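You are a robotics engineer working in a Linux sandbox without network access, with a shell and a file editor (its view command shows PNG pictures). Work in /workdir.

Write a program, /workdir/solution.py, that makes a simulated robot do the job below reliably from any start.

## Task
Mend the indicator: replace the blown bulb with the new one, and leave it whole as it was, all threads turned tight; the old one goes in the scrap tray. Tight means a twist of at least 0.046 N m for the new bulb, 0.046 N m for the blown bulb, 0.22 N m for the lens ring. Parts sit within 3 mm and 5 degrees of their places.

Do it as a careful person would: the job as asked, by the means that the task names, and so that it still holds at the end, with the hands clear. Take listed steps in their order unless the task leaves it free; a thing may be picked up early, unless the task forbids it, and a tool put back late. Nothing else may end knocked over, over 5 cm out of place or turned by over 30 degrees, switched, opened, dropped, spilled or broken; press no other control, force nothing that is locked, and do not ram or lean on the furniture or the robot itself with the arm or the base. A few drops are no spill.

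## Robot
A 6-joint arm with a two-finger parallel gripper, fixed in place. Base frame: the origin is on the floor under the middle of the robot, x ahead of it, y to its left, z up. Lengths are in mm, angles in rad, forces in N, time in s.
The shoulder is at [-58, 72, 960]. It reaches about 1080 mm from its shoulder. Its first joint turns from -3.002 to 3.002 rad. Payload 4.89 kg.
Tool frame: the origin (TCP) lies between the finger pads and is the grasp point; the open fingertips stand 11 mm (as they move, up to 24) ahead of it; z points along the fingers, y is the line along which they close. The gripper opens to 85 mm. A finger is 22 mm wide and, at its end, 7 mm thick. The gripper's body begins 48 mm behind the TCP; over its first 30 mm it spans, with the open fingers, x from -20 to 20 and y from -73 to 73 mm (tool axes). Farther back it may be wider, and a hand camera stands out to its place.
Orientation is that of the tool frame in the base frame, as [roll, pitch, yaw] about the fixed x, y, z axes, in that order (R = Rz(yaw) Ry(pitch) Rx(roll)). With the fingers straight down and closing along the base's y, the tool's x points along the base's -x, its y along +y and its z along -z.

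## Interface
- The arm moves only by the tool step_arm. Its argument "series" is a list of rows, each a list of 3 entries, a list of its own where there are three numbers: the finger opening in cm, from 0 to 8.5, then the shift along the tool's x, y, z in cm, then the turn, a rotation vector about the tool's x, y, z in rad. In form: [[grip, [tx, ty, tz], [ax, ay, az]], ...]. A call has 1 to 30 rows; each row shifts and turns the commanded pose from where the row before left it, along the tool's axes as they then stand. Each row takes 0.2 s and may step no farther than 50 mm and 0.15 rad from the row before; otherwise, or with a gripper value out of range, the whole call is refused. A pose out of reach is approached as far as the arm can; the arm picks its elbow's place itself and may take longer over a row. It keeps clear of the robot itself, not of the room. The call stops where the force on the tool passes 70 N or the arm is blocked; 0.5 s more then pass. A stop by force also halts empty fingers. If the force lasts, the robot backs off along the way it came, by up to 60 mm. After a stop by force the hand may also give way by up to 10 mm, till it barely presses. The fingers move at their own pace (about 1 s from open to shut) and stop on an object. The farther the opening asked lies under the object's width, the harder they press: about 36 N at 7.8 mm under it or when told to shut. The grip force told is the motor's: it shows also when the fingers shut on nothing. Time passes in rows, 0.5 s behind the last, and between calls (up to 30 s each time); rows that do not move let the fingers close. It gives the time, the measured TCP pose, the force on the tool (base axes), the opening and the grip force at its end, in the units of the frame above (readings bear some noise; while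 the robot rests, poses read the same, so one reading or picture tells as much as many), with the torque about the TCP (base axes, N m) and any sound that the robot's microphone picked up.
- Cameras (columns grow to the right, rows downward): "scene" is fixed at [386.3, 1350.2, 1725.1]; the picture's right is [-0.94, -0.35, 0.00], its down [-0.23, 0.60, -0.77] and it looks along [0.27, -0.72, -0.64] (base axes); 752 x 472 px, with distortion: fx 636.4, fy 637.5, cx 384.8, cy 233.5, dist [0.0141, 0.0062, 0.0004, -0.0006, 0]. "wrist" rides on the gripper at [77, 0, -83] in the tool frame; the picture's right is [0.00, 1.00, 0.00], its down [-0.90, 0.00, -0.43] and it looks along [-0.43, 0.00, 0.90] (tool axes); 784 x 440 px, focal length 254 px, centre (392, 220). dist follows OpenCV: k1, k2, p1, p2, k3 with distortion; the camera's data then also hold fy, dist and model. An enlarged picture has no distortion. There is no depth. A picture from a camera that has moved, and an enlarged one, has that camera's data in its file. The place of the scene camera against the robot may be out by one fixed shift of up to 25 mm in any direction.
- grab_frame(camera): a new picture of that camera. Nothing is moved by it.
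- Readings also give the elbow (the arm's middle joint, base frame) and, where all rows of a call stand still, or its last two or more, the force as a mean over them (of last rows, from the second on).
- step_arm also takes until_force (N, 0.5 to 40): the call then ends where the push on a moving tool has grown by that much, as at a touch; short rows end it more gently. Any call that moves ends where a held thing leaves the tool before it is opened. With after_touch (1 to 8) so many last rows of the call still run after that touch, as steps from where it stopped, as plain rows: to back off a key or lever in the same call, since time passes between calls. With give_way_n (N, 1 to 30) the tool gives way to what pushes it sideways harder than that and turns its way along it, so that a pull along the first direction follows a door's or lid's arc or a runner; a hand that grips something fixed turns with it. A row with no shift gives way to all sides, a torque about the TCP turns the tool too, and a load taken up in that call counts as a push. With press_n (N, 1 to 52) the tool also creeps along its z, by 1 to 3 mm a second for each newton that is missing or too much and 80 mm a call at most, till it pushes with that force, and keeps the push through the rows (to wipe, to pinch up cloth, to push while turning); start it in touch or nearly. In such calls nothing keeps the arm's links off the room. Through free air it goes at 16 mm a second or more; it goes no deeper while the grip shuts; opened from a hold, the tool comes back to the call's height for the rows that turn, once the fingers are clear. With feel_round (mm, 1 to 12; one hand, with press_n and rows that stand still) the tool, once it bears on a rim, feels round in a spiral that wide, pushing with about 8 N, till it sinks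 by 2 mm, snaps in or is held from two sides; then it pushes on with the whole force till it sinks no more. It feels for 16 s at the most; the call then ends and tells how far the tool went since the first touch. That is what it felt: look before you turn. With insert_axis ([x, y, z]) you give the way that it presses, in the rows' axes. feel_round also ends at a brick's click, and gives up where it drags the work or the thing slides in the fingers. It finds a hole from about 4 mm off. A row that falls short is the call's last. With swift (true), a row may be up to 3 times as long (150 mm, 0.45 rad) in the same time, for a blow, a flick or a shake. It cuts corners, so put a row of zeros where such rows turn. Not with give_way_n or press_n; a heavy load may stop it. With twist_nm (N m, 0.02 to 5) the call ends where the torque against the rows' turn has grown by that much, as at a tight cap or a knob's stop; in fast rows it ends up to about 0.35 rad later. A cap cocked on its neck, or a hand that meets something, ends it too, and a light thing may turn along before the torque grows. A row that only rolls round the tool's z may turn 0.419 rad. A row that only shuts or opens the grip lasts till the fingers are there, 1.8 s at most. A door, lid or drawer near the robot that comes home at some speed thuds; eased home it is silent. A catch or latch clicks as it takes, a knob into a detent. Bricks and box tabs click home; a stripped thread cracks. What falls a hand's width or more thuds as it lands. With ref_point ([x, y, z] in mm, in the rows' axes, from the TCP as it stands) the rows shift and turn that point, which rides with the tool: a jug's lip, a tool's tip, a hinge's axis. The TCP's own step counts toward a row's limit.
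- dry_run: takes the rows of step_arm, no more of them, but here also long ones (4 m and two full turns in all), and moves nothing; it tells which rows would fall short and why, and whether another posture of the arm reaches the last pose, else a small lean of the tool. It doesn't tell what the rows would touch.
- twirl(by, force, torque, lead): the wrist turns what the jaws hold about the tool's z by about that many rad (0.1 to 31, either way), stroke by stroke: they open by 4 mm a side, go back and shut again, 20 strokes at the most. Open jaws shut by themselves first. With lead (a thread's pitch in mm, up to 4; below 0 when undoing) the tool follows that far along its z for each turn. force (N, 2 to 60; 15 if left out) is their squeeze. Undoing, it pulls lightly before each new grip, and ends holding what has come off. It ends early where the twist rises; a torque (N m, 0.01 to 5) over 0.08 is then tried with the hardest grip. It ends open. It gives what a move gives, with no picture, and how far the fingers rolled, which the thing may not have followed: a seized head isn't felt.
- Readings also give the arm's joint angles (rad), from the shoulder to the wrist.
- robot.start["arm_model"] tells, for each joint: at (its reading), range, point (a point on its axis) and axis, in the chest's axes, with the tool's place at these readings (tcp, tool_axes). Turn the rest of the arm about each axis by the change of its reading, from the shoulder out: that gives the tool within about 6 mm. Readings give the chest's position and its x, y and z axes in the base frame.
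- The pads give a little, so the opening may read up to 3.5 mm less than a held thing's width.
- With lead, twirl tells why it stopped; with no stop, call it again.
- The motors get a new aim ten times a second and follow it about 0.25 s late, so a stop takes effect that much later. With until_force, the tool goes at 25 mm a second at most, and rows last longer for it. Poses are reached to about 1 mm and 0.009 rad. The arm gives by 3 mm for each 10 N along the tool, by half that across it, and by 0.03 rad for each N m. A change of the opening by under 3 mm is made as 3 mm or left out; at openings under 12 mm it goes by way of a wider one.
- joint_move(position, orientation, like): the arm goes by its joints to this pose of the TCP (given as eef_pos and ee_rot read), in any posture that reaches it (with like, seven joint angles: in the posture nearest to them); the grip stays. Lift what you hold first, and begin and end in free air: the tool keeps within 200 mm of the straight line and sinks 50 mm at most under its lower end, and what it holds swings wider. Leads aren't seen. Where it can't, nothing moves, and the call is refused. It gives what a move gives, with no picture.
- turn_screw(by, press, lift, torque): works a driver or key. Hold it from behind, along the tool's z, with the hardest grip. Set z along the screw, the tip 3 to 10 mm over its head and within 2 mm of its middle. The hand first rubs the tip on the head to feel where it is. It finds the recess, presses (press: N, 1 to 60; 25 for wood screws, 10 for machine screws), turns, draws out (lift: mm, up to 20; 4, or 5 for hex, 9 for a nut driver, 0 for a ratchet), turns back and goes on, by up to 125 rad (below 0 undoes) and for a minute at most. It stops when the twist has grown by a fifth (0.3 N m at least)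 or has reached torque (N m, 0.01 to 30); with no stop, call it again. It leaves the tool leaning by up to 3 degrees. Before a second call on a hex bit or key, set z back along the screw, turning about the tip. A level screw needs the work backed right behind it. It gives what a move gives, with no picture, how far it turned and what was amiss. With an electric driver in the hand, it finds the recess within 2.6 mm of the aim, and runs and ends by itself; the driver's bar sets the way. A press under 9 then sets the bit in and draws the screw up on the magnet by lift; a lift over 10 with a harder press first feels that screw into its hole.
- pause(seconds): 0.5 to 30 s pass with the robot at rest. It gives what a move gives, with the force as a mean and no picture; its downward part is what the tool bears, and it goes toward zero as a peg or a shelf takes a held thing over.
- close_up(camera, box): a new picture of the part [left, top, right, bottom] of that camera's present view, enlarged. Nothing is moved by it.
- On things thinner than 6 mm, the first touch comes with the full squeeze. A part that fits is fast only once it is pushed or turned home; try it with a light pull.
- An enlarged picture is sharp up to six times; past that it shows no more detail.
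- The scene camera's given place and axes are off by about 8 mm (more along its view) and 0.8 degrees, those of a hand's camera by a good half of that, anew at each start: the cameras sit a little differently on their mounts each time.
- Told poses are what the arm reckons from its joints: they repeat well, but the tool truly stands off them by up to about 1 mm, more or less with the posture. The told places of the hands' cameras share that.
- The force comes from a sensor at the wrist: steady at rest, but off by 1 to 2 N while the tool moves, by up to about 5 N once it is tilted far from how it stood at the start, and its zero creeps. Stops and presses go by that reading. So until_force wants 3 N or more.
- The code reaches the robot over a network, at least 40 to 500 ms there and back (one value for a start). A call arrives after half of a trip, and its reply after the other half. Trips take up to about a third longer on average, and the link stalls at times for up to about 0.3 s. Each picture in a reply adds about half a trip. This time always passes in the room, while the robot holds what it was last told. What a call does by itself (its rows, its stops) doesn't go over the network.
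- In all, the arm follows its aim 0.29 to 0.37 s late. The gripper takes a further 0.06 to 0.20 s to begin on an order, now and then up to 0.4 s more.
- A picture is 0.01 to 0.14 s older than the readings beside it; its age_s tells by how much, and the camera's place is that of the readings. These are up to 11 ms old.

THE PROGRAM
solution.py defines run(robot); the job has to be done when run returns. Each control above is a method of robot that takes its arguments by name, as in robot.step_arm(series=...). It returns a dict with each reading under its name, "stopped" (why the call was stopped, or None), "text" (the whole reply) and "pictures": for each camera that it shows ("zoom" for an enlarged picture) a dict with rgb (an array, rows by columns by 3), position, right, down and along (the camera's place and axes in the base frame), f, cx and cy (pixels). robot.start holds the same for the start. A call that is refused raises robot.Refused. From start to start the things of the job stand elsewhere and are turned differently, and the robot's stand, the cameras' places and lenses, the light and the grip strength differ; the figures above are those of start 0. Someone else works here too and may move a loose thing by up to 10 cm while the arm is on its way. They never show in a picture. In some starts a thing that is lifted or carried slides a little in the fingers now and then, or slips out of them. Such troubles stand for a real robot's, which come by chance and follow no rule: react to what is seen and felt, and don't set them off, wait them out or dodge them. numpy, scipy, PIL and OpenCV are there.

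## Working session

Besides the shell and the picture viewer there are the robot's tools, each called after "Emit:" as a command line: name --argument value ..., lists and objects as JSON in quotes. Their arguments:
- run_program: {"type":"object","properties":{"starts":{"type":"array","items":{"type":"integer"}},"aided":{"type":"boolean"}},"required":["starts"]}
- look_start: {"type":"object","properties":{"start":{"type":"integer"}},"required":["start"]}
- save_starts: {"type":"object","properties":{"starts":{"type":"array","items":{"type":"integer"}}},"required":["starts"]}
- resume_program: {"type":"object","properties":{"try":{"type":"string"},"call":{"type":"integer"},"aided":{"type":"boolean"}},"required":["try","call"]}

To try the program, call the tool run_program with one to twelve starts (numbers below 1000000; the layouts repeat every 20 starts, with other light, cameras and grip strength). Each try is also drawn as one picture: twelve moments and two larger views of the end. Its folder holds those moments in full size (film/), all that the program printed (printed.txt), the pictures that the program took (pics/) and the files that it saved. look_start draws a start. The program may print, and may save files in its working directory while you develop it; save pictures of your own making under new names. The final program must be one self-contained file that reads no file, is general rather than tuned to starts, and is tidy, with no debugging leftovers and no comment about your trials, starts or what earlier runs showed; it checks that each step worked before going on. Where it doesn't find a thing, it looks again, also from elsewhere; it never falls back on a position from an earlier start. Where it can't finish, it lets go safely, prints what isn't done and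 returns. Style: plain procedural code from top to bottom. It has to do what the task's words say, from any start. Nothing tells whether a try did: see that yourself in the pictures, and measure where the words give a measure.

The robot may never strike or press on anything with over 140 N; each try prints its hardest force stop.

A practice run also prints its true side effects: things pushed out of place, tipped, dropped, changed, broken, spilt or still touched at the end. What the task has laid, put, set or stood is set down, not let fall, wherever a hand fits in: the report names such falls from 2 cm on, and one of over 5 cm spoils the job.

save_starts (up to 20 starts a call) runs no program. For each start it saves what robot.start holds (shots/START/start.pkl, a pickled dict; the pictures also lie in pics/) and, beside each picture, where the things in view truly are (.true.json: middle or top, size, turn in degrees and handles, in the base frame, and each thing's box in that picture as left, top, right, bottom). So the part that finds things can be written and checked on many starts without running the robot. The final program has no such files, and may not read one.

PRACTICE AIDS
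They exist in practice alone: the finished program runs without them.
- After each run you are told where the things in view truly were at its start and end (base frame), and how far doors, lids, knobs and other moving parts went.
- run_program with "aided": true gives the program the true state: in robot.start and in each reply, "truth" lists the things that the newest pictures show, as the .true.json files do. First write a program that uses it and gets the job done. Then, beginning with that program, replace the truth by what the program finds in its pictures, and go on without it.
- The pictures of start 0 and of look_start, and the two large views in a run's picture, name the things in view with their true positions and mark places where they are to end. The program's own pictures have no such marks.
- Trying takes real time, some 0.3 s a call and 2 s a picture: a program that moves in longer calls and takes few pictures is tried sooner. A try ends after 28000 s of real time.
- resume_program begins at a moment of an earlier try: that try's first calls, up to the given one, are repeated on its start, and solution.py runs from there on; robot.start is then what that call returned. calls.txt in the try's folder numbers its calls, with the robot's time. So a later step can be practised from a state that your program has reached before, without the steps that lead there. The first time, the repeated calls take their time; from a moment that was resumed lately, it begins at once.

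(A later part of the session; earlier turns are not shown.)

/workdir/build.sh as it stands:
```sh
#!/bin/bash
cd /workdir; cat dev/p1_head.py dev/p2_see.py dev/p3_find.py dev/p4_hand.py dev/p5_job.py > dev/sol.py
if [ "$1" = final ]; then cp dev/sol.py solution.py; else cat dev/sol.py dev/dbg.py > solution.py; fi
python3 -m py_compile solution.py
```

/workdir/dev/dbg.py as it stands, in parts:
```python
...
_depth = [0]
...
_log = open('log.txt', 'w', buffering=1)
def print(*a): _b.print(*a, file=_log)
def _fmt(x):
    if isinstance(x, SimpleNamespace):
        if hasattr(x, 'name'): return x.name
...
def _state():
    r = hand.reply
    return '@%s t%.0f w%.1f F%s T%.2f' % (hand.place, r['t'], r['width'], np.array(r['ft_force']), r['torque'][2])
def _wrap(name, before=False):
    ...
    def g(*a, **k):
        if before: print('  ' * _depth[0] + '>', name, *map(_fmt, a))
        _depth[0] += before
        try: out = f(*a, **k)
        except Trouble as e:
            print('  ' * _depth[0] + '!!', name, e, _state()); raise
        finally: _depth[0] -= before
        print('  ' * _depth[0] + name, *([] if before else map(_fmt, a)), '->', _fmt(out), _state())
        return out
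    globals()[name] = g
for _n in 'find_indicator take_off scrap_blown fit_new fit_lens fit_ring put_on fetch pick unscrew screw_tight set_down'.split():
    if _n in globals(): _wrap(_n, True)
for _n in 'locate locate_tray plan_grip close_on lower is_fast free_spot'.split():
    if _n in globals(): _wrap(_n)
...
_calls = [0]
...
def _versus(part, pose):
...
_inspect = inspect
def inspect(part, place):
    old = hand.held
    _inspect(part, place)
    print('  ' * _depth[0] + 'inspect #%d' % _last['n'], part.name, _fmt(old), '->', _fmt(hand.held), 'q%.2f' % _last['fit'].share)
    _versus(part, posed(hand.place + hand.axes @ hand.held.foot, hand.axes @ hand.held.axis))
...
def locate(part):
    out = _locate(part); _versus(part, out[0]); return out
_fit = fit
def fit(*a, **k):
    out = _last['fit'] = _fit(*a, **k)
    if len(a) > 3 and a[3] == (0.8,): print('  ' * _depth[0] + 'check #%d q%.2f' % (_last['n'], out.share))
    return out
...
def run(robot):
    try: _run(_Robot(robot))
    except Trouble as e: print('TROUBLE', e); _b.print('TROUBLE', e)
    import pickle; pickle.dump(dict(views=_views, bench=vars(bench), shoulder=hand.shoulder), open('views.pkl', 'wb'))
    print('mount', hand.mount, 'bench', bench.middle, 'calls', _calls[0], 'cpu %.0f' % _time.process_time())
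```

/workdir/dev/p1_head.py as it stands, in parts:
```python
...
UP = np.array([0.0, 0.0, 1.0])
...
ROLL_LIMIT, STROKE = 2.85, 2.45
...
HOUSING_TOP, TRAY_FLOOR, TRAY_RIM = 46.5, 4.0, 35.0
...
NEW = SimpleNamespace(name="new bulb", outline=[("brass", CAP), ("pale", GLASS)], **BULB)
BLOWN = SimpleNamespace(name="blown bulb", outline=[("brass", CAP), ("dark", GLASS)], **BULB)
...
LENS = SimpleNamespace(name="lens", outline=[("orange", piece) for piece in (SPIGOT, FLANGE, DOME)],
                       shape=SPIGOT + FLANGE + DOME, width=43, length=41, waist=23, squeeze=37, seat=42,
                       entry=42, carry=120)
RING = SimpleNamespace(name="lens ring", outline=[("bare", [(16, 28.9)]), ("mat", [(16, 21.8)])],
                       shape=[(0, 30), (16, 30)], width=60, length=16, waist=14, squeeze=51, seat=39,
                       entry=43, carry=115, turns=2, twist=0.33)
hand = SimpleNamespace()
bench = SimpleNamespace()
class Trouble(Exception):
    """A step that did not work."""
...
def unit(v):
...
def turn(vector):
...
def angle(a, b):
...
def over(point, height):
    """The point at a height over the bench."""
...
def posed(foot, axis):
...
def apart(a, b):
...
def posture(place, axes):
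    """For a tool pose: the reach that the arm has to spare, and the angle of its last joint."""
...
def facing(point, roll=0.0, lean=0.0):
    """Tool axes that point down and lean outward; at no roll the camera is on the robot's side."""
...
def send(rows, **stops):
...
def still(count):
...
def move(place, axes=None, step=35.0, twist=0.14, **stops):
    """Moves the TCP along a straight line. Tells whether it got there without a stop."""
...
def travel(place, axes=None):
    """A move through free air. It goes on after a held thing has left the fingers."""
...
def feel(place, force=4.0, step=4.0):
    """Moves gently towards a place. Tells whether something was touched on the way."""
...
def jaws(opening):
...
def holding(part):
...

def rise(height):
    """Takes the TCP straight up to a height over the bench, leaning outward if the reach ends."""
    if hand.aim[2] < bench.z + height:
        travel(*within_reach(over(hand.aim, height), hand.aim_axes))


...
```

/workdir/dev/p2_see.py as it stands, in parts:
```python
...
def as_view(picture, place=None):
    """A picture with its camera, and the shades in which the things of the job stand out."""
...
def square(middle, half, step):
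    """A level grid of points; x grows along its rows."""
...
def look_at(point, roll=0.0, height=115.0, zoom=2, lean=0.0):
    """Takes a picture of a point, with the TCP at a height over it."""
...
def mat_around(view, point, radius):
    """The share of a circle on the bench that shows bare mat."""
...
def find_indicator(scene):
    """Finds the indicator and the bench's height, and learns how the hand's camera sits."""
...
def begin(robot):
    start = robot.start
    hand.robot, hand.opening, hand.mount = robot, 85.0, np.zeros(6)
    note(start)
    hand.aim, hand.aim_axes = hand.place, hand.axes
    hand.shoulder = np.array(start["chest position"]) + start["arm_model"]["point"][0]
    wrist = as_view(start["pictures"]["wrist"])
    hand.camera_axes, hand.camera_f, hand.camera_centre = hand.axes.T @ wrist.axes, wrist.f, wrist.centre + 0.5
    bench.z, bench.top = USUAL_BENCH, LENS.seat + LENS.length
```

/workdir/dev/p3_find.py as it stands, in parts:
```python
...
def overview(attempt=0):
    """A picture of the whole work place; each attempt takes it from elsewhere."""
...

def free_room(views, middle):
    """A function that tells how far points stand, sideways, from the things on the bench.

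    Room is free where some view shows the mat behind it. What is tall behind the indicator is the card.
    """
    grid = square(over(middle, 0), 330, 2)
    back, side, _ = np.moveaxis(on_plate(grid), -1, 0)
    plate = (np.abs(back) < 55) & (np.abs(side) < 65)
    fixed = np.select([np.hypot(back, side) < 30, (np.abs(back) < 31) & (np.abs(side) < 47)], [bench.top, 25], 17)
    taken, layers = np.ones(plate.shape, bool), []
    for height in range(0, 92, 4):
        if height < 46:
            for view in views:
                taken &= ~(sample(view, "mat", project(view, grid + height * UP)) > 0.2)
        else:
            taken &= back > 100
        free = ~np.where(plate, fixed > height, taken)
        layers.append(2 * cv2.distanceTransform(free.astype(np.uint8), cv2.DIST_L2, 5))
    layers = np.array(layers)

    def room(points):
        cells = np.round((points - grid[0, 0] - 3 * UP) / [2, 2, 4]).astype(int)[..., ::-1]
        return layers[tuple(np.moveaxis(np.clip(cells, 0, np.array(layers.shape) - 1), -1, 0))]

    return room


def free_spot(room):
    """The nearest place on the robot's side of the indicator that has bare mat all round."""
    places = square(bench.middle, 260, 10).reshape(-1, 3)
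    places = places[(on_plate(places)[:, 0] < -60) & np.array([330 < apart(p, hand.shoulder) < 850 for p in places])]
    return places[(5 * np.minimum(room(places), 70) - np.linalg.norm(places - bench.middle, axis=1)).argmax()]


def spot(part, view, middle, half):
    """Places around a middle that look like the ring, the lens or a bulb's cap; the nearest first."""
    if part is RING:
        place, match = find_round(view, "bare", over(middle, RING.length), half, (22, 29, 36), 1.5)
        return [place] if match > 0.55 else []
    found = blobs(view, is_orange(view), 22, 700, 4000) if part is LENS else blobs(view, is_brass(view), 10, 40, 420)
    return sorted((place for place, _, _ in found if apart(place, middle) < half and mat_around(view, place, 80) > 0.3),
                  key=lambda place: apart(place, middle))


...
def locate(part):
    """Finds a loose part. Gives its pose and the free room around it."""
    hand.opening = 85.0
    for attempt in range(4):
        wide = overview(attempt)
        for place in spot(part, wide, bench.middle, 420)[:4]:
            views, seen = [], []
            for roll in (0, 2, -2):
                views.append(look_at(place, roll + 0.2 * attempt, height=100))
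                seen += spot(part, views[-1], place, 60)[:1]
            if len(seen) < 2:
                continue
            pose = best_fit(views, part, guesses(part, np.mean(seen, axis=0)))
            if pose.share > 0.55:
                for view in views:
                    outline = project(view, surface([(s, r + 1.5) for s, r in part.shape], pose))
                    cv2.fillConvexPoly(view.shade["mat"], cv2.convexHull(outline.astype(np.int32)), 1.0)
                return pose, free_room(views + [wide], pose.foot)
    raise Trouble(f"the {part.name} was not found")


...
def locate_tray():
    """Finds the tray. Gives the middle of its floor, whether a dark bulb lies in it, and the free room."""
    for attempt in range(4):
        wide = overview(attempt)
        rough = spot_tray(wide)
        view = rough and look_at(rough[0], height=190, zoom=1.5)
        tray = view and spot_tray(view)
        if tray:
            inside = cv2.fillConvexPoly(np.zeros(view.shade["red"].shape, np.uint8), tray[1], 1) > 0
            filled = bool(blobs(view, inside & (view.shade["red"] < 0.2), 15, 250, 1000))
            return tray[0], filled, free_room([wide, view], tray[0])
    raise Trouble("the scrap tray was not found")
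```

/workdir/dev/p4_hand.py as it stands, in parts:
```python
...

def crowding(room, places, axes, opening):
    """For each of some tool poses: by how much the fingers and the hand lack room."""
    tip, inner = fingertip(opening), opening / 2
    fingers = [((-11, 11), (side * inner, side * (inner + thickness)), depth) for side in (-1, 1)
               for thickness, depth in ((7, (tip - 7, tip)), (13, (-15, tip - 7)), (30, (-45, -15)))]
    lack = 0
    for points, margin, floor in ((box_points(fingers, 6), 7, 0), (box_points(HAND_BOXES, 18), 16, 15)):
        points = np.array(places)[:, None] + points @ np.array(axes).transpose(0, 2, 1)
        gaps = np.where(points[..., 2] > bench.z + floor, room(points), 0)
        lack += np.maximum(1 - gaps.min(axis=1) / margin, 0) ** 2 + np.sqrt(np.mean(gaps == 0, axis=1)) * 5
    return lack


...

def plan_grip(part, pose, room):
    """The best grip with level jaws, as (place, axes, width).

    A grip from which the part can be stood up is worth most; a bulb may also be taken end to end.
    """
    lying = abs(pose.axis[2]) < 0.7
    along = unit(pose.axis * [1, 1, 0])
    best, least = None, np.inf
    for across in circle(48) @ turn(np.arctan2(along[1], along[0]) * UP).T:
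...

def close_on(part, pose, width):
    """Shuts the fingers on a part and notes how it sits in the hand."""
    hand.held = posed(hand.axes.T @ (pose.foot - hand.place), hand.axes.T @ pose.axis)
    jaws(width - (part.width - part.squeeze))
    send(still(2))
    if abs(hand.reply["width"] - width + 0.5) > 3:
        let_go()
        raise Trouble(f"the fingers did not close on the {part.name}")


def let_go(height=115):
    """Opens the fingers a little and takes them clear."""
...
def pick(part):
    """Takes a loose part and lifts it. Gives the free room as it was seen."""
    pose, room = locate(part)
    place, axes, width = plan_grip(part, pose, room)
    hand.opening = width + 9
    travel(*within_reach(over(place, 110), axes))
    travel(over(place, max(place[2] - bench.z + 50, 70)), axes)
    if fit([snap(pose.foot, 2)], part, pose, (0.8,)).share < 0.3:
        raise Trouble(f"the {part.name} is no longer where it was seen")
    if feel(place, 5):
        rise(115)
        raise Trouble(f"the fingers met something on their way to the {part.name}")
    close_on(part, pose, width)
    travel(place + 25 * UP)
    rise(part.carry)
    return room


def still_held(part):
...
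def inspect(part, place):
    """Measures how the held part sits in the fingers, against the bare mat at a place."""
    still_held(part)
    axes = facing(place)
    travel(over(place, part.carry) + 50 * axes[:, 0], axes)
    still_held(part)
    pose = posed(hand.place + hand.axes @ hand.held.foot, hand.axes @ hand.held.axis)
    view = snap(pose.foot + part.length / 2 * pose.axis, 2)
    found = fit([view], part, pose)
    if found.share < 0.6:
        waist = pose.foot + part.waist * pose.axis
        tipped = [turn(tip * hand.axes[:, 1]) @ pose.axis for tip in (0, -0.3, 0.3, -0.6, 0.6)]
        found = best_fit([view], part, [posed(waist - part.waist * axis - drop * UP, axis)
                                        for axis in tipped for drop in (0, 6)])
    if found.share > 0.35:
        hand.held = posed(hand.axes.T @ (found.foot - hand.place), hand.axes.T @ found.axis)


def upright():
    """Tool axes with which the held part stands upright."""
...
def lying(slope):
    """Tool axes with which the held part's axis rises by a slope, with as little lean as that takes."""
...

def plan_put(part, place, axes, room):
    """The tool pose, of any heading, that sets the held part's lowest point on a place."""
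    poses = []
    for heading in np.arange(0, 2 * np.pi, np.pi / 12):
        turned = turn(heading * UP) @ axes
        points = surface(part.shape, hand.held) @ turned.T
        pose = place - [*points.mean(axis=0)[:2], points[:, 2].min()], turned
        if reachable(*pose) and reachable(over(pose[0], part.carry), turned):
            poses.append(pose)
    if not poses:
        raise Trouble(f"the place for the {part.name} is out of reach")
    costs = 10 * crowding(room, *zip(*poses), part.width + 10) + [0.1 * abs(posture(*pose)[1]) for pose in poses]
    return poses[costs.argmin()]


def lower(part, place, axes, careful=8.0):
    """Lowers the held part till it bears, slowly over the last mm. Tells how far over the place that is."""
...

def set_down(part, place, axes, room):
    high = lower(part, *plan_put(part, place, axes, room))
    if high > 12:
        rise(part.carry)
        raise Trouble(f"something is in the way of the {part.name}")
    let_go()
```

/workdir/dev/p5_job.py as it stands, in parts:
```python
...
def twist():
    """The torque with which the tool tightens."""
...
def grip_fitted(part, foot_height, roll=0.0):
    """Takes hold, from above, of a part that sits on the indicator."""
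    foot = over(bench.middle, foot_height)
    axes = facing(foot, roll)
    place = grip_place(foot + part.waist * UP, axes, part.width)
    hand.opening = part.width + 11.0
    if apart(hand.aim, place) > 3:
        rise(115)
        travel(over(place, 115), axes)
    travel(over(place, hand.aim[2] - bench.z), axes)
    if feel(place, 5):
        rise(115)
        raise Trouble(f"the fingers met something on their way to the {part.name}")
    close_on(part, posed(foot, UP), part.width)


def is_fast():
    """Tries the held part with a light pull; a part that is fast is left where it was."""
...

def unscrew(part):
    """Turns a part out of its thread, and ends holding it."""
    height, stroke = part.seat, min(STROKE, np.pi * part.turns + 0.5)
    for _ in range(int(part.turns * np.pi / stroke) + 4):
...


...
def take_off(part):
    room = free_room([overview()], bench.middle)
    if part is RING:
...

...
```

View /workdir/pics/a.png

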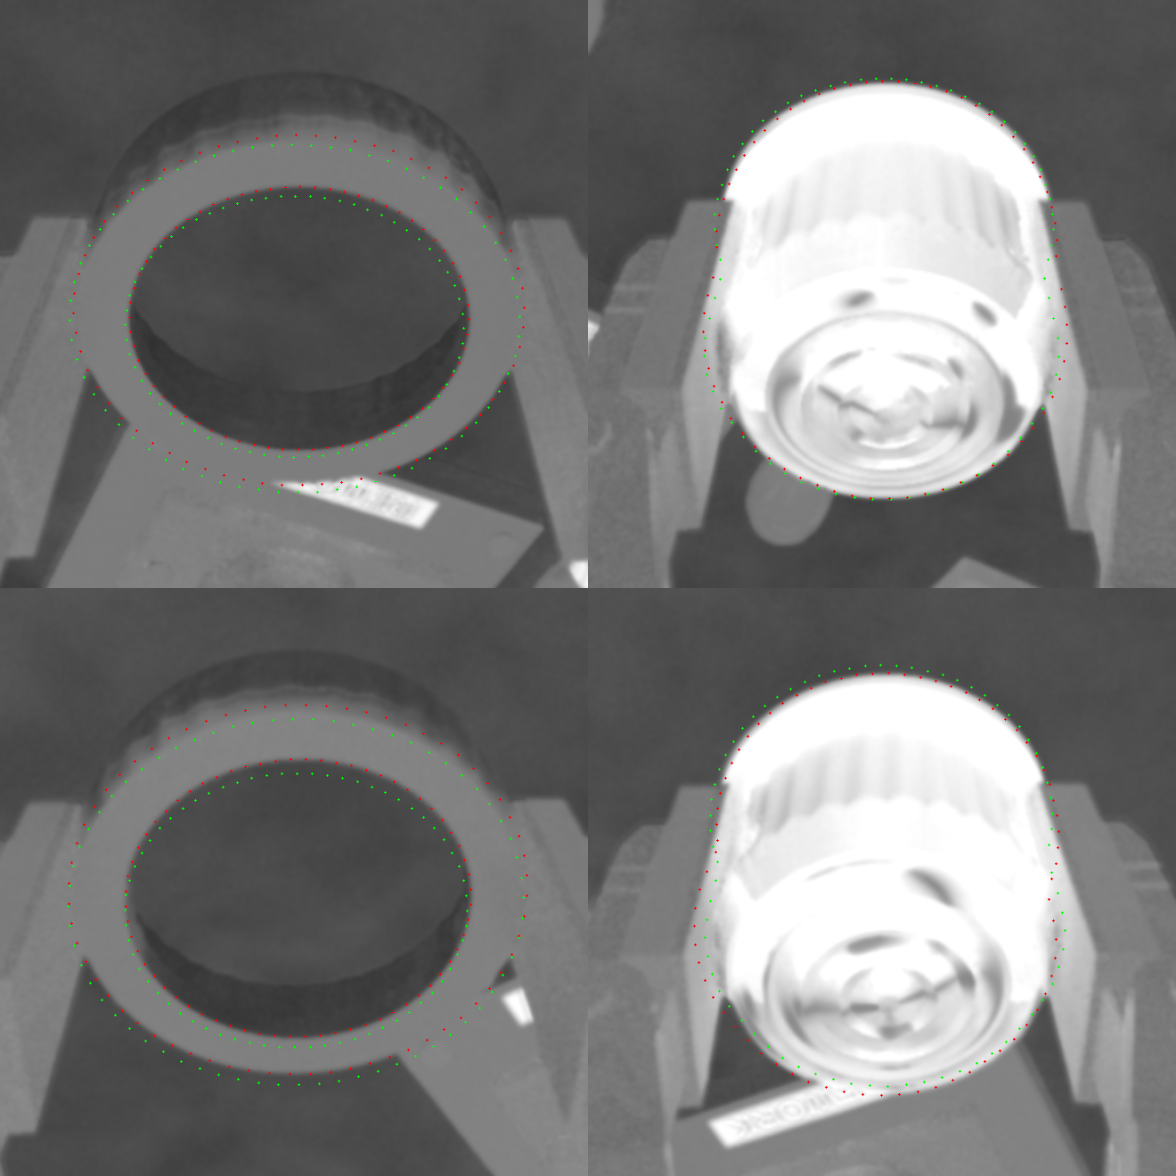

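```bash
cd /workdir; python3 - <<'E'
s=open('dev/p1_head.py').read()
s=s.replace('[(16, 28.9)]), ("mat", [(16, 21.8)])','[(16, 28.8)]), ("mat", [(16, 22)])')
open('dev/p1_head.py','w').write(s)
s=open('dev/p4_hand.py').read()
s=s.replace('''    hand.held = posed(hand.axes.T @ (pose.foot - hand.place), hand.axes.T @ pose.axis)
    jaws(width - (part.width - part.squeeze))
    send(still(2))
    if abs(hand.reply["width"] - width + 0.5) > 3:
        let_go()
        raise Trouble(f"the fingers did not close on the {part.name}")
''','''    jaws(width - (part.width - part.squeeze))
    send(still(2))
    if abs(hand.reply["width"] - width + 0.5) > 3:
        let_go()
        return False
    hand.part, hand.held = part, in_hand(pose)
    return True
''').replace('''    """Shuts the fingers on a part and notes how it sits in the hand."""''','''    """Shuts the fingers on a part and notes how it sits in them. Tells whether it was there."""''')
s=s.replace('''def close_on(''','''def in_hand(pose):
    return posed(hand.axes.T @ (pose.foot - hand.place), hand.axes.T @ pose.axis)


def close_on(''')
s=s.replace('''    close_on(part, pose, width)
    travel(place + 25 * UP)''','''    if not close_on(part, pose, width):
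        raise Trouble(f"the fingers missed the {part.name}")
    travel(place + 25 * UP)''')
s=s.replace('''    rise(height)
''','''    hand.part = None
    rise(height)
''')
s=s.replace('''        hand.held = posed(hand.axes.T @ (found.foot - hand.place), hand.axes.T @ found.axis)''','''        hand.held = in_hand(found)''')
s=s.replace('''        rise(115)
        raise Trouble(f"the fingers met''','''        raise Trouble(f"the fingers met''')
s=s.replace('''    if high > 12:
        rise(part.carry)
        raise''','''    if high > 12:
        raise''')
open('dev/p4_hand.py','w').write(s)
s=open('dev/p2_see.py').read()
s=s.replace("hand.robot, hand.opening, hand.mount = robot, 85.0, np.zeros(6)","hand.robot, hand.opening, hand.part, hand.mount = robot, 85.0, None, np.zeros(6)")
open('dev/p2_see.py','w').write(s)
s=open('dev/p3_find.py').read()
s=s.replace('''    return sorted((place for place, _, _ in found if apart(place, middle) < half and mat_around(view, place, 80) > 0.3),
                  key=lambda place: apart(place, middle))''','''    places = [place for place, _, _ in found if apart(place, middle) < half]
    return sorted(places, key=lambda place: apart(place, middle))''')
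s=s.replace('''        for place in spot(part, wide, bench.middle, 420)[:4]:
''','''        places = [place for place in spot(part, wide, bench.middle, 420) if mat_around(wide, place, 100) > 0.4]
        for place in places[:4]:
''')
open('dev/p3_find.py','w').write(s)
s=open('dev/p5_job.py').read()
s=s.replace('''        rise(115)
        raise Trouble(f"the fingers met something on their way to the {part.name}")
    close_on(part, posed(foot, UP), part.width)''','''        raise Trouble(f"the fingers met something on their way to the {part.name}")
    return close_on(part, posed(foot, UP), part.width)''').replace('''a part that sits on the indicator."""''','''a part that sits on the indicator. Tells whether it was there."""''')
a=s.index('def unscrew(part)')
s=s[:a]+'''def loosen_grip(part):
    jaws(part.width + 11)
    hand.part = None


def unscrew(part):
    """Turns a part out of its thread and lifts it. Tells whether it was there."""
    height, stroke = part.seat, min(STROKE, np.pi * part.turns + 0.5)
    for _ in range(int(part.turns * np.pi / stroke) + 4):
        if not grip_fitted(part, height, stroke):
            return False
        lift = min((part.entry - part.seat) * stroke / np.pi / part.turns, part.entry - height)
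        height += lift
        travel(hand.aim + lift * UP, facing(bench.middle, -stroke))
        if height > part.entry - 0.1 and not is_fast() and not feel(over(hand.aim, part.carry), 10):
            return True
        loosen_grip(part)
    raise Trouble(f"the {part.name} does not come loose")


def screw_tight(part):
    """Turns a part that rests on its thread until it takes the full twist. Tells how many turns that took."""
    lead = (part.entry - part.seat) / part.turns / (2 * np.pi)
    stroke, turned = min(STROKE, np.pi * part.turns + 0.8), 0.0
    for _ in range(int(part.turns * np.pi / stroke) + 4):
        if not grip_fitted(part, max(part.entry - lead * turned, part.seat), -stroke):
            raise Trouble(f"the {part.name} is not on its thread")
        travel(hand.aim - 1.5 * UP)
        first = posture(hand.place, hand.axes)[1]
        free = move(hand.aim - 2 * stroke * lead * UP, facing(bench.middle, stroke), twist=0.08, twist_nm=part.twist)
        turned += posture(hand.place, hand.axes)[1] - first
        for _ in range(0 if free else 10):
            send(still(2))
            if twist() >= part.twist:
                break
            travel(hand.aim, hand.aim_axes @ turn(0.03 * UP))
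        if twist() >= part.twist and is_fast():
            let_go()
            return turned / (2 * np.pi)
        loosen_grip(part)
    raise Trouble(f"the {part.name} does not turn tight")


def fetch(part):
    """Picks a part up so that it can be fitted, if need be by way of a free spot."""
    for _ in range(4):
        pick(part)
        slope = np.arcsin(hand.axes[2] @ hand.held.axis)
        if part is NEW:
            inspect(part)
        tilt = angle(hand.held.axis, -UP)
        if tilt < (0.85 if part is NEW else 0.3):
            return
        set_down(part, free_spot(), upright() if tilt < 1 and part is not NEW else lying(slope))
    raise Trouble(f"the {part.name} could not be taken the right way round")


def offer(part, shift=0.0):
    """Lowers the held part onto its place on the indicator. Tells how much too high it bears."""
    place, axes = plan_put(part, over(bench.middle, part.entry), upright())
    return lower(part, place + shift * unit(axes[:, 0] * [1, 1, 0]), axes, careful=bench.top - part.entry + 6)


# ---------------------------------------------------------------- the steps of the job

def take_ring_off(again):
    bench.room = free_room([overview()], bench.middle)
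    if unscrew(RING):
        set_down(RING, free_spot(), upright())


def take_lens_off(again):
    if again:
        if apart(locate(LENS).foot, bench.middle) < 60:
            pick(LENS)
    else:
        bench.room = free_room([overview()], bench.middle)
        if not grip_fitted(LENS, LENS.seat):
            raise Trouble("the fingers missed the lens")
        feel(over(hand.aim, LENS.carry), 10)
    if hand.part:
        set_down(LENS, free_spot(), upright())
    bench.top = BLOWN.seat + BLOWN.length


def scrap_blown_bulb(again):
    tray, filled = locate_tray()
    if not (again and filled):
        if not unscrew(BLOWN):
            pick(BLOWN)
        still_held(BLOWN)
        set_down(BLOWN, tray, lying(0.7))
        if not locate_tray()[1]:
            raise Trouble("the blown bulb is not in the tray")
    bench.top = HOUSING_TOP


def fit_new_bulb(again):
    if not (again and grip_fitted(NEW, NEW.entry)):
        fetch(NEW)
        for shift in (0, 0, 1.5, -1.5, 3, -3):
            if offer(NEW, shift) < 4:
                break
            rise(NEW.carry)
            inspect(NEW)
        else:
            raise Trouble("the new bulb does not go into the socket")
    let_go()
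    screw_tight(NEW)
    bench.top = NEW.seat + NEW.length


def fit_lens(again):
    fetch(LENS)
    if offer(LENS) > 12:
        raise Trouble("the lens does not go over the bulb")
    let_go()
    seat = posed(over(bench.middle, LENS.seat), UP)
    hand.opening = 85.0
    pose = fit([look_at(seat.foot + 20 * UP, roll, height=100) for roll in (0, 2, -2)], LENS, seat)
    if pose.share < 0.5 or np.linalg.norm(pose.foot - seat.foot) > 2.2 or angle(pose.axis, UP) > 0.06:
        raise Trouble("the lens does not sit in the housing")
    bench.top = LENS.seat + LENS.length


def fit_ring(again):
    if not (again and grip_fitted(RING, RING.entry)):
        fetch(RING)
        if offer(RING) > 12:
            raise Trouble("the ring does not go over the lens")
    let_go()
    screw_tight(RING)


def free_hand():
    """After a step has gone wrong: sets down what is held, and takes the fingers clear."""
    part = hand.part
    if part and holding(part) and not is_fast():
        rise(part.carry)
        lower(part, *plan_put(part, free_spot(), hand.aim_axes))
    let_go()


def run(robot):
    begin(robot)
    find_indicator(as_view(robot.start["pictures"]["scene"]))
    for step in (take_ring_off, take_lens_off, scrap_blown_bulb, fit_new_bulb, fit_lens, fit_ring):
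        for attempt in range(6):
            try:
                step(again=attempt > 0)
                break
            except Trouble as trouble:
                print(f"{trouble}; trying again")
                free_hand()
        else:
            raise Trouble("gave up")
    rise(200)
'''
open('dev/p5_job.py','w').write(s)

s=open('dev/p4_hand.py').read()
s=s.replace('def crowding(room, places','def crowding(places').replace('room(points), 0)','bench.room(points), 0)').replace('def plan_grip(part, pose, room)','def plan_grip(part, pose)').replace('crowding(room, ','crowding(')
s=s.replace('''    """Takes a loose part and lifts it. Gives the free room as it was seen."""
    pose, room = locate(part)
    place, axes, width = plan_grip(part, pose, room)''','''    """Takes a loose part and lifts it."""
    pose = locate(part)
    place, axes, width = plan_grip(part, pose)''').replace('''    rise(part.carry)
    return room
''','''    rise(part.carry)
''')
s=s.replace('''def inspect(part, place):
    """Measures how the held part sits in the fingers, against the bare mat at a place."""
    still_held(part)
''','''def inspect(part):
    """Measures how the held part sits in the fingers, with bare mat behind it."""
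    still_held(part)
    place = free_spot()
''')
s=s.replace('def plan_put(part, place, axes, room)','def plan_put(part, place, axes)').replace('def set_down(part, place, axes, room)','def set_down(part, place, axes)').replace('plan_put(part, place, axes, room)','plan_put(part, place, axes)')
open('dev/p4_hand.py','w').write(s)
s=open('dev/p3_find.py').read()
s=s.replace('def free_spot(room)','def free_spot()').replace('np.minimum(room(places)','np.minimum(bench.room(places)')
s=s.replace('''                return pose, free_room(views + [wide], pose.foot)''','''                bench.room = free_room(views + [wide])
                return pose''').replace('''"""Finds a loose part. Gives its pose and the free room around it."""''','''"""Finds a loose part, and notes the free room on the bench."""''')
s=s.replace('''            return tray[0], filled, free_room([wide, view], tray[0])''','''            bench.room = free_room([wide, view])
            return tray[0], filled''').replace('''Gives the middle of its floor, whether a dark bulb lies in it, and the free room."""
''','''Gives the middle of its floor, and whether a dark bulb lies in it."""
    hand.opening = 85.0
''')
s=s.replace('def free_room(views, middle):','def free_room(views):').replace('square(over(middle, 0), 330, 2)','square(bench.middle, 480, 2)')
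open('dev/p3_find.py','w').write(s)
s=open('dev/p5_job.py').read()
s=s.replace('free_room([overview()], bench.middle)','free_room([overview()])')
open('dev/p5_job.py','w').write(s)

s=open('dev/dbg.py').read()
s=s.replace("'find_indicator take_off scrap_blown fit_new fit_lens fit_ring put_on fetch pick unscrew screw_tight set_down'","'take_ring_off take_lens_off scrap_blown_bulb fit_new_bulb fit_lens fit_ring unscrew screw_tight free_hand'")
s=s.replace("'locate locate_tray plan_grip close_on lower is_fast free_spot'","'locate locate_tray plan_grip close_on lower is_fast'")
s=s.replace("def inspect(part, place):","def inspect(part):").replace("_inspect(part, place)","_inspect(part)").replace("_versus(part, out[0])","_versus(part, out)")
s=s.replace("def print(*a): _b.print(*a, file=_log)","def print(*a):\n    _b.print(*a, file=_log)\n    if 'trying again' in str(a[0]): _b.print(*a)")
s=s.replace("    if len(a) > 3 and a[3] == (0.8,):","    if len(a[0]) == 3 and a[1] is LENS and a[2].foot[2] > bench.z + 40 and len(a) == 3: print('   seated?', _fmt(out), out.foot - a[2].foot)\n    if len(a) > 3 and a[3] == (0.8,):")
s=s.replace("print('  ' * _depth[0] + name, *([] if before else map(_fmt, a))","print('  ' * _depth[0] + name, *([] if before else map(_fmt, a[:2] if name == 'lower' else a[:1]))")
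s=s.replace("'@%s t%.0f w%.1f F%s T%.2f' % (hand.place,","'#%d @%s t%.0f w%.1f F%s T%.2f' % (_calls[0], hand.place,")
s=s.replace("    except Trouble as e: print('TROUBLE', e); _b.print('TROUBLE', e)","    except Trouble as e: print('TROUBLE', e); _b.print('TROUBLE', e)\n    except Exception:\n        import traceback; print(traceback.format_exc()); _b.print('CRASH', traceback.format_exc()[-300:])")
open('dev/dbg.py','w').write(s)
E
./build.sh
```

```text
(no output)
```

Emit:
run_program --starts '[0,6,9,12]' --aided true

```text
start 0: the program crashed; ended at 1285 s after 557 calls; force stops 0; side effects: none; picture: runs/019_start0/film.png
truly, at the start (base frame, mm): indicator lens middle [700.0, 450.0, 802.0], turned -90.0 degrees; new bulb middle [746.0, 626.0, 751.0], turned 100.0 degrees; lens ring middle [700.0, 450.0, 787.0], turned -90.0 degrees; scrap tray top [720.0, 210.0, 744.0], turned -90.0 degrees
truly, at the end (base frame, mm): indicator lens middle [700.0, 450.0, 802.0], turned -133.0 degrees; lens ring middle [700.0, 450.0, 787.0], turned -138.0 degrees; blown bulb middle [713.0, 215.0, 754.0], turned -119.0 degrees; scrap tray top [720.0, 210.0, 744.0], turned -90.0 degrees; spare holder middle [706.0, 607.0, 754.0], turned -112.0 degrees; scrap tray middle [720.0, 210.0, 757.0], turned -90.0 degrees; leaflet middle [990.0, 514.0, 873.0], turned -103.0 degrees
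the new bulb could not be taken the right way round; trying again
the ring does not go over the lens; trying again
the ring does not go over the lens; trying again
the ring does not go over the lens; trying again
the ring does not go over the lens; trying again
the lens ring is no longer where it was seen; trying again
Traceback (most recent call last):
  File "solution.py", line 1054, in run
    import pickle; pickle.dump(dict(views=_views, bench=vars(bench), shoulder=hand.shoulder), open('views.pkl', 'wb'))
                   ~~~~~~~~~~~^^^^^^^^^^^^^^^^^^^^^^^^^^^^^^^^^^^^^^^^^^^^^^^^^^^^^^^^^^^^^^^^^^^^^^^^^^^^^^^^^^^^^^^^
AttributeError: Can't get local object 'free_room.<locals>.room'

start 6: the program crashed; ended at 571 s after 253 calls; force stops 0; side effects: none; picture: runs/019_start6/film.png
truly, at the start (base frame, mm): indicator lens middle [750.0, 450.0, 802.0], turned -90.0 degrees; new bulb middle [836.0, 653.0, 751.0], turned 4.0 degrees; lens ring middle [750.0, 450.0, 787.0], turned -90.0 degrees; scrap tray top [770.0, 210.0, 744.0], turned -90.0 degrees
truly, at the end (base frame, mm): indicator lens middle [750.0, 450.0, 802.0], turned -119.0 degrees; lens ring middle [750.0, 450.0, 787.0], turned -133.0 degrees; blown bulb middle [767.0, 220.0, 755.0], turned -144.0 degrees; scrap tray top [770.0, 210.0, 744.0], turned -90.0 degrees; spare holder middle [788.0, 646.0, 754.0], turned -54.0 degrees; scrap tray middle [770.0, 210.0, 757.0], turned -90.0 degrees; leaflet middle [1032.0, 528.0, 873.0], turned -85.0 degrees
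Traceback (most recent call last):
  File "solution.py", line 1054, in run
    import pickle; pickle.dump(dict(views=_views, bench=vars(bench), shoulder=hand.shoulder), open('views.pkl', 'wb'))
                   ~~~~~~~~~~~^^^^^^^^^^^^^^^^^^^^^^^^^^^^^^^^^^^^^^^^^^^^^^^^^^^^^^^^^^^^^^^^^^^^^^^^^^^^^^^^^^^^^^^^
AttributeError: Can't get local object 'free_room.<locals>.room'

start 9: the program crashed; ended at 1650 s after 743 calls; force stops 0; side effects: none; picture: runs/019_start9/film.png
truly, at the start (base frame, mm): indicator lens middle [600.0, 350.0, 802.0], turned -90.0 degrees; new bulb middle [501.0, 419.0, 755.0], turned -114.0 degrees; lens ring middle [600.0, 350.0, 787.0], turned -90.0 degrees; scrap tray top [620.0, 110.0, 744.0], turned -90.0 degrees; spare holder middle [501.0, 454.0, 754.0], turned -90.0 degrees
truly, at the end (base frame, mm): indicator lens middle [520.0, 219.0, 760.0], turned -105.0 degrees; new bulb middle [531.0, 543.0, 751.0], turned -91.0 degrees; lens ring middle [470.0, 330.0, 748.0], turned -102.0 degrees; blown bulb middle [616.0, 118.0, 754.0], turned -131.0 degrees; scrap tray top [620.0, 110.0, 744.0], turned -90.0 degrees; spare holder middle [501.0, 454.0, 754.0], turned -90.0 degrees; leaflet middle [869.0, 389.0, 873.0], turned -84.0 degrees
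the new bulb could not be taken the right way round; trying again
the new bulb could not be taken the right way round; trying again
the new bulb could not be taken the right way round; trying again
the new bulb could not be taken the right way round; trying again
the new bulb could not be taken the right way round; trying again
the new bulb could not be taken the right way round; trying again
TROUBLE gave up
Traceback (most recent call last):
  File "solution.py", line 1054, in run
    import pickle; pickle.dump(dict(views=_views, bench=vars(bench), shoulder=hand.shoulder), open('views.pkl', 'wb'))
                   ~~~~~~~~~~~^^^^^^^^^^^^^^^^^^^^^^^^^^^^^^^^^^^^^^^^^^^^^^^^^^^^^^^^^^^^^^^^^^^^^^^^^^^^^^^^^^^^^^^^
AttributeError: Can't get local object 'free_room.<locals>.room'

start 12: the program crashed; ended at 1128 s after 444 calls; force stops 0; side effects: none; picture: runs/019_start12/film.png
truly, at the start (base frame, mm): indicator lens middle [650.0, 350.0, 802.0], turned -90.0 degrees; new bulb middle [579.0, 402.0, 756.0], turned -153.0 degrees; lens ring middle [650.0, 350.0, 787.0], turned -90.0 degrees; scrap tray top [670.0, 110.0, 744.0], turned -90.0 degrees
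truly, at the end (base frame, mm): indicator lens middle [650.0, 350.0, 802.0], turned -60.0 degrees; lens ring middle [650.0, 350.0, 787.0], turned -124.0 degrees; blown bulb middle [668.0, 115.0, 754.0], turned -131.0 degrees; scrap tray top [670.0, 110.0, 744.0], turned -90.0 degrees; spare holder middle [660.0, 540.0, 754.0], turned -90.0 degrees; leaflet middle [893.0, 464.0, 873.0], turned -107.0 degrees; scrap tray middle [670.0, 110.0, 757.0], turned -90.0 degrees
the new bulb does not go into the socket; trying again
the new bulb does not go into the socket; trying again
the ring does not go over the lens; trying again
Traceback (most recent call last):
  File "solution.py", line 1054, in run
    import pickle; pickle.dump(dict(views=_views, bench=vars(bench), shoulder=hand.shoulder), open('views.pkl', 'wb'))
                   ~~~~~~~~~~~^^^^^^^^^^^^^^^^^^^^^^^^^^^^^^^^^^^^^^^^^^^^^^^^^^^^^^^^^^^^^^^^^^^^^^^^^^^^^^^^^^^^^^^^
AttributeError: Can't get local object 'free_room.<locals>.room'
```

```bash
cd /workdir; sed -i "s/bench=vars(bench)/bench={k: v for k, v in vars(bench).items() if k != 'room'}/" dev/dbg.py; sed -n '/> fit_new_bulb/,$p' runs/019_start0/log.txt | grep -vE "check|close_on|locate new" | cut -c1-175 | head -75
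```

```text
> fit_new_bulb
     truth new bulb err [ 0.3 -0.6 -0.6] tilt 81.2 vs 81
  plan_grip new bulb -> ([753.5 621.1 768. ], z[ 0.28 -0.11 -0.96]x[-0.89  0.35 -0.3 ], 25) #91 @[722.9 627.3 848.6] t233 w84.7 F[ 0.3  0.3 -0.2] T0.01
  inspect #101 new bulb P([35.1  4.3  9.6] [-0.98  -0.128  0.149]) -> P([33.2  4.6 11.3] [-0.98  -0.144  0.138]) q0.99
     truth new bulb err [ 1.5  0.5 -2.3] tilt 97.8 vs 98
  lower new bulb [588.7 558.5 768.1] -> -1.38 #104 @[588.5 558.7 766.7] t265 w24.7 F[-0.3  0.   0. ] T0.01
     truth new bulb err [ 0.1  0.2 -0.4] tilt 81.0 vs 81
  plan_grip new bulb -> ([590.5 560.3 765.8], z[ 0.  0. -1.]x[-0.88 -0.47 -0.  ], 25) #115 @[567.4 547.  850.1] t287 w85.2 F[ 0.3  0.1 -0.3] T0.02
  inspect #125 new bulb P([33.3 -0.6 18.3] [-0.988  0.004 -0.156]) -> P([32.5 -0.4 20.8] [-0.974  0.016 -0.228]) q0.97
     truth new bulb err [ 0.5  0.3 -0.5] tilt 77.1 vs 81
  lower new bulb [582.8 541.4 765.9] -> -0.84 #128 @[583.4 541.1 765.1] t317 w24.5 F[0.8 0.2 0.5] T0.01
     truth new bulb err [-0.  -0.4 -0.3] tilt 81.3 vs 81
  plan_grip new bulb -> ([581.6 539.9 765.8], z[ 0.  0. -1.]x[-0.81 -0.59 -0.  ], 25) #140 @[559.7 524.2 850. ] t342 w85.2 F[0.3 0.2 0.1] T0.01
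  inspect #150 new bulb P([32.7 -0.8 18.6] [-0.988 -0.003 -0.152]) -> P([31.4 -0.4 21.4] [-0.974  0.014 -0.228]) q0.97
     truth new bulb err [ 0.9 -0.  -1.3] tilt 76.9 vs 81
  lower new bulb [581.9 540.9 766.6] -> -1.01 #153 @[581.3 541.5 765.6] t371 w24.5 F[ 0.4 -0.2  0.2] T0.00
     truth new bulb err [ 0.4 -0.7 -0.7] tilt 81.1 vs 81
  plan_grip new bulb -> ([581.  540.7 765.8], z[ 0.  0. -1.]x[-0.8 -0.6 -0. ], 25) #164 @[559.8 524.9 849.9] t393 w85.2 F[0.9 0.3 0.2] T0.01
  inspect #174 new bulb P([32.3  0.2 18.9] [-0.988 -0.003 -0.154]) -> P([31.9  0.2 20.8] [-0.978 -0.003 -0.21 ]) q0.99
     truth new bulb err [ 0.5  0.8 -0.7] tilt 77.9 vs 81
  lower new bulb [592.  560.9 766.6] -> -1.10 #177 @[592.1 560.4 765.5] t423 w24.5 F[0.6 0.3 0.3] T0.02
  !! fit_new_bulb the new bulb could not be taken the right way round #179 @[592.2 560.6 854.8] t426 w34.3 F[ 0.3 -0.1  0.1] T0.02
the new bulb could not be taken the right way round; trying again
> free_hand
free_hand -> None #180 @[592.2 560.6 854.6] t428 w43.9 F[ 0.6  0.  -0.1] T0.02
> fit_new_bulb
     truth new bulb err [ 1.  -0.5 -0.5] tilt 80.9 vs 81
  plan_grip new bulb -> ([591.5 559.9 765.8], z[ 0.  0. -1.]x[-0.8 -0.6 -0. ], 25) #196 @[570.4 543.9 850.3] t459 w85.2 F[ 0.5  0.5 -0.2] T0.03
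  inspect #206 new bulb P([33.  -0.7 19.3] [-0.987  0.003 -0.163]) -> P([32.2 -0.1 22.4] [-0.969  0.01  -0.246]) q0.97
     truth new bulb err [ 0.6  0.4 -2. ] tilt 75.9 vs 80
  lower new bulb [583.  541.5 766.9] -> -0.96 #209 @[583.  541.  765.9] t488 w24.5 F[0.6 0.3 0. ] T0.00
     truth new bulb err [ 0.1 -0.5 -0.3] tilt 81.1 vs 81
  plan_grip new bulb -> ([580.8 539.8 765.8], z[ 0.  0. -1.]x[-0.81 -0.59 -0.  ], 25) #221 @[558.7 524.2 849.8] t513 w85.2 F[ 0.6  0.3 -0.1] T0.02
  inspect #231 new bulb P([32.6 -0.  18.2] [-0.989 -0.003 -0.151]) -> P([31.7 -0.  20.9] [-0.974  0.004 -0.225]) q0.97
     truth new bulb err [ 1.2  0.  -1.2] tilt 77.1 vs 81
  lower new bulb [582.1 541.  766.1] -> -0.83 #234 @[581.7 541.6 765.3] t543 w24.5 F[0.4 0.3 0.3] T0.02
     truth new bulb err [ 0.1 -0.4 -0.3] tilt 81.0 vs 81
  plan_grip new bulb -> ([580.8 540.9 765.8], z[ 0.  0. -1.]x[-0.81 -0.58 -0.  ], 25) #245 @[560.2 524.3 850.2] t565 w85.2 F[ 0.5  0.1 -0.2] T0.01
  inspect #255 new bulb P([32.7  0.4 19.1] [-0.987  0.002 -0.161]) -> P([31.6  0.  22.4] [-0.969 -0.001 -0.248]) q0.96
     truth new bulb err [ 1.1 -0.2 -1.5] tilt 76.0 vs 81
  lower new bulb [572.4 521.3 766.9] -> -0.90 #258 @[572.3 520.7 766. ] t594 w24.5 F[0.4 0.4 0. ] T0.02
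     truth new bulb err [ 0.8 -0.1 -0.2] tilt 81.3 vs 81
  plan_grip new bulb -> ([578.3 522.8 767.2], z[-0.61 -0.22 -0.76]x[-0.72 -0.26  0.64], 25) #271 @[549.  504.7 850.2] t619 w84.7 F[0.5 0.1 0.2] T0.01
  inspect #281 new bulb P([18.6 -8.4 41. ] [-0.632  0.255 -0.731]) -> P([17.6 -7.8 42.2] [-0.593  0.245 -0.767]) q0.99
     truth new bulb err [ 0.1 -0.4 -0.3] tilt 39.9 vs 42
  lower new bulb [690.6 441.6 813. ] -> 0.21 #284 @[690.8 441.8 813.2] t651 w24.7 F[-0.4  1.  -1. ] T-0.07
  > screw_tight new bulb
    * stopped in row 21: the torque grew by the amount asked; the commanded pose is now the measured one [] #294 @[700.6 449.6 812.9] t674 w24.5 F[0.9 0.5 0.8] T-0.02
    is_fast -> True #299 @[700.6 449.6 812.9] t681 w24.5 F[ 0.5 -0.1 -0.1] T0.23
  screw_tight -> 0.25 #301 @[700.5 449.6 855.4] t684 w34.1 F[ 0.4  0.1 -0.5] T0.00
fit_new_bulb -> None #301 @[700.5 449.6 855.4] t684 w34.1 F[ 0.4  0.1 -0.5] T0.00
> fit_lens
  locate lens -> P([618.8 319.8 739.7] [0.005 0.004 1.   ] q1.00) #310 @[617.  322.9 862.2] t702 w85.2 F[0.6 0.1 0.1] T-0.02
     truth lens err [-0.1 -0.1  0.2] tilt 0.4 vs 0
  plan_grip lens -> ([618.9 319.9 773.1], z[ 0.  0. -1.]x[-0.95 -0.31 -0.  ], 43) #310 @[617.  322.9 862.2] t702 w85.2 F[0.6 0.1 0.1] T-0.02
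  lower lens [699.  451.2 815.4] -> 4.28 #322 @[699.  450.7 819.7] t734 w42.7 F[0.3 0.  0. ] T0.01
   seated? P([699.8 449.8 781.3] [0.015 0.012 1.   ] q0.90) [-0.2  0.2 -0.7]
fit_lens -> None #331 @[700.2 450.2 902.2] t753 w85.2 F[ 0.5 -0.2 -0.1] T0.02
> fit_ring
  locate lens ring -> P([570.  450.7 739.6] [0.002 0.    1.   ] q1.00) #340 @[570.  450.7 856. ] t773 w85.2 F[ 0.4  0.2 -0.1] T0.01
     truth lens ring err [ 0.  -0.3 -0.4] tilt 0.1 vs 0
  plan_grip lens ring -> ([570.1 450.7 760.6], z[ 0.  0. -1.]x[-0.85 -0.53 -0.  ], 60) #340 @[570.  450.7 856. ] t773 w85.2 F[ 0.4  0.2 -0.1] T0.01
  lower lens ring [700.8 450.7 803.9] -> 20.42 #351 @[701.1 450.8 824.3] t802 w59.3 F[0.7 0.6 0.9] T0.01
  !! fit_ring the ring does not go over the lens #351 @[701.1 450.8 824.3] t802 w59.3 F[0.7 0.6 0.9] T0.01
the ring does not go over the lens; trying again
> free_hand
  is_fast -> False #352 @[701.1 450.9 831.3] t805 w59.3 F[ 0.5  0.  -0.4] T0.01
  lower lens ring [570.2 450.9 761. ] -> -0.41 #356 @[569.8 450.6 760.6] t817 w59.3 F[0.7 0.3 0. ] T0.00
free_hand -> None #358 @[570.5 450.5 854.7] t820 w69.1 F[0.3 0.  0.1] T0.00
> fit_ring
  locate lens ring -> P([568.9 450.1 739.8] [0.004 0.    1.   ] q1.00) #375 @[570.8 449.8 856. ] t854 w84.7 F[0.4 0.5 0.2] T0.00
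     truth lens ring err [-0.1  0.1 -0.2] tilt 0.2 vs 0
  plan_grip lens ring -> ([568.9 450.1 760.9], z[ 0.  0. -1.]x[-0.85 -0.52 -0.  ], 60) #375 @[570.8 449.8 856. ] t854 w84.7 F[0.4 0.5 0.2] T0.00
  lower lens ring [700.8 449.7 804.5] -> 20.67 #386 @[701.5 449.6 825.2] t882 w59.3 F[ 0.7 -0.1 -0.1] T0.01
  !! fit_ring the ring does not go over the lens #386 @[701.5 449.6 825.2] t882 w59.3 F[ 0.7 -0.1 -0.1] T0.01
```

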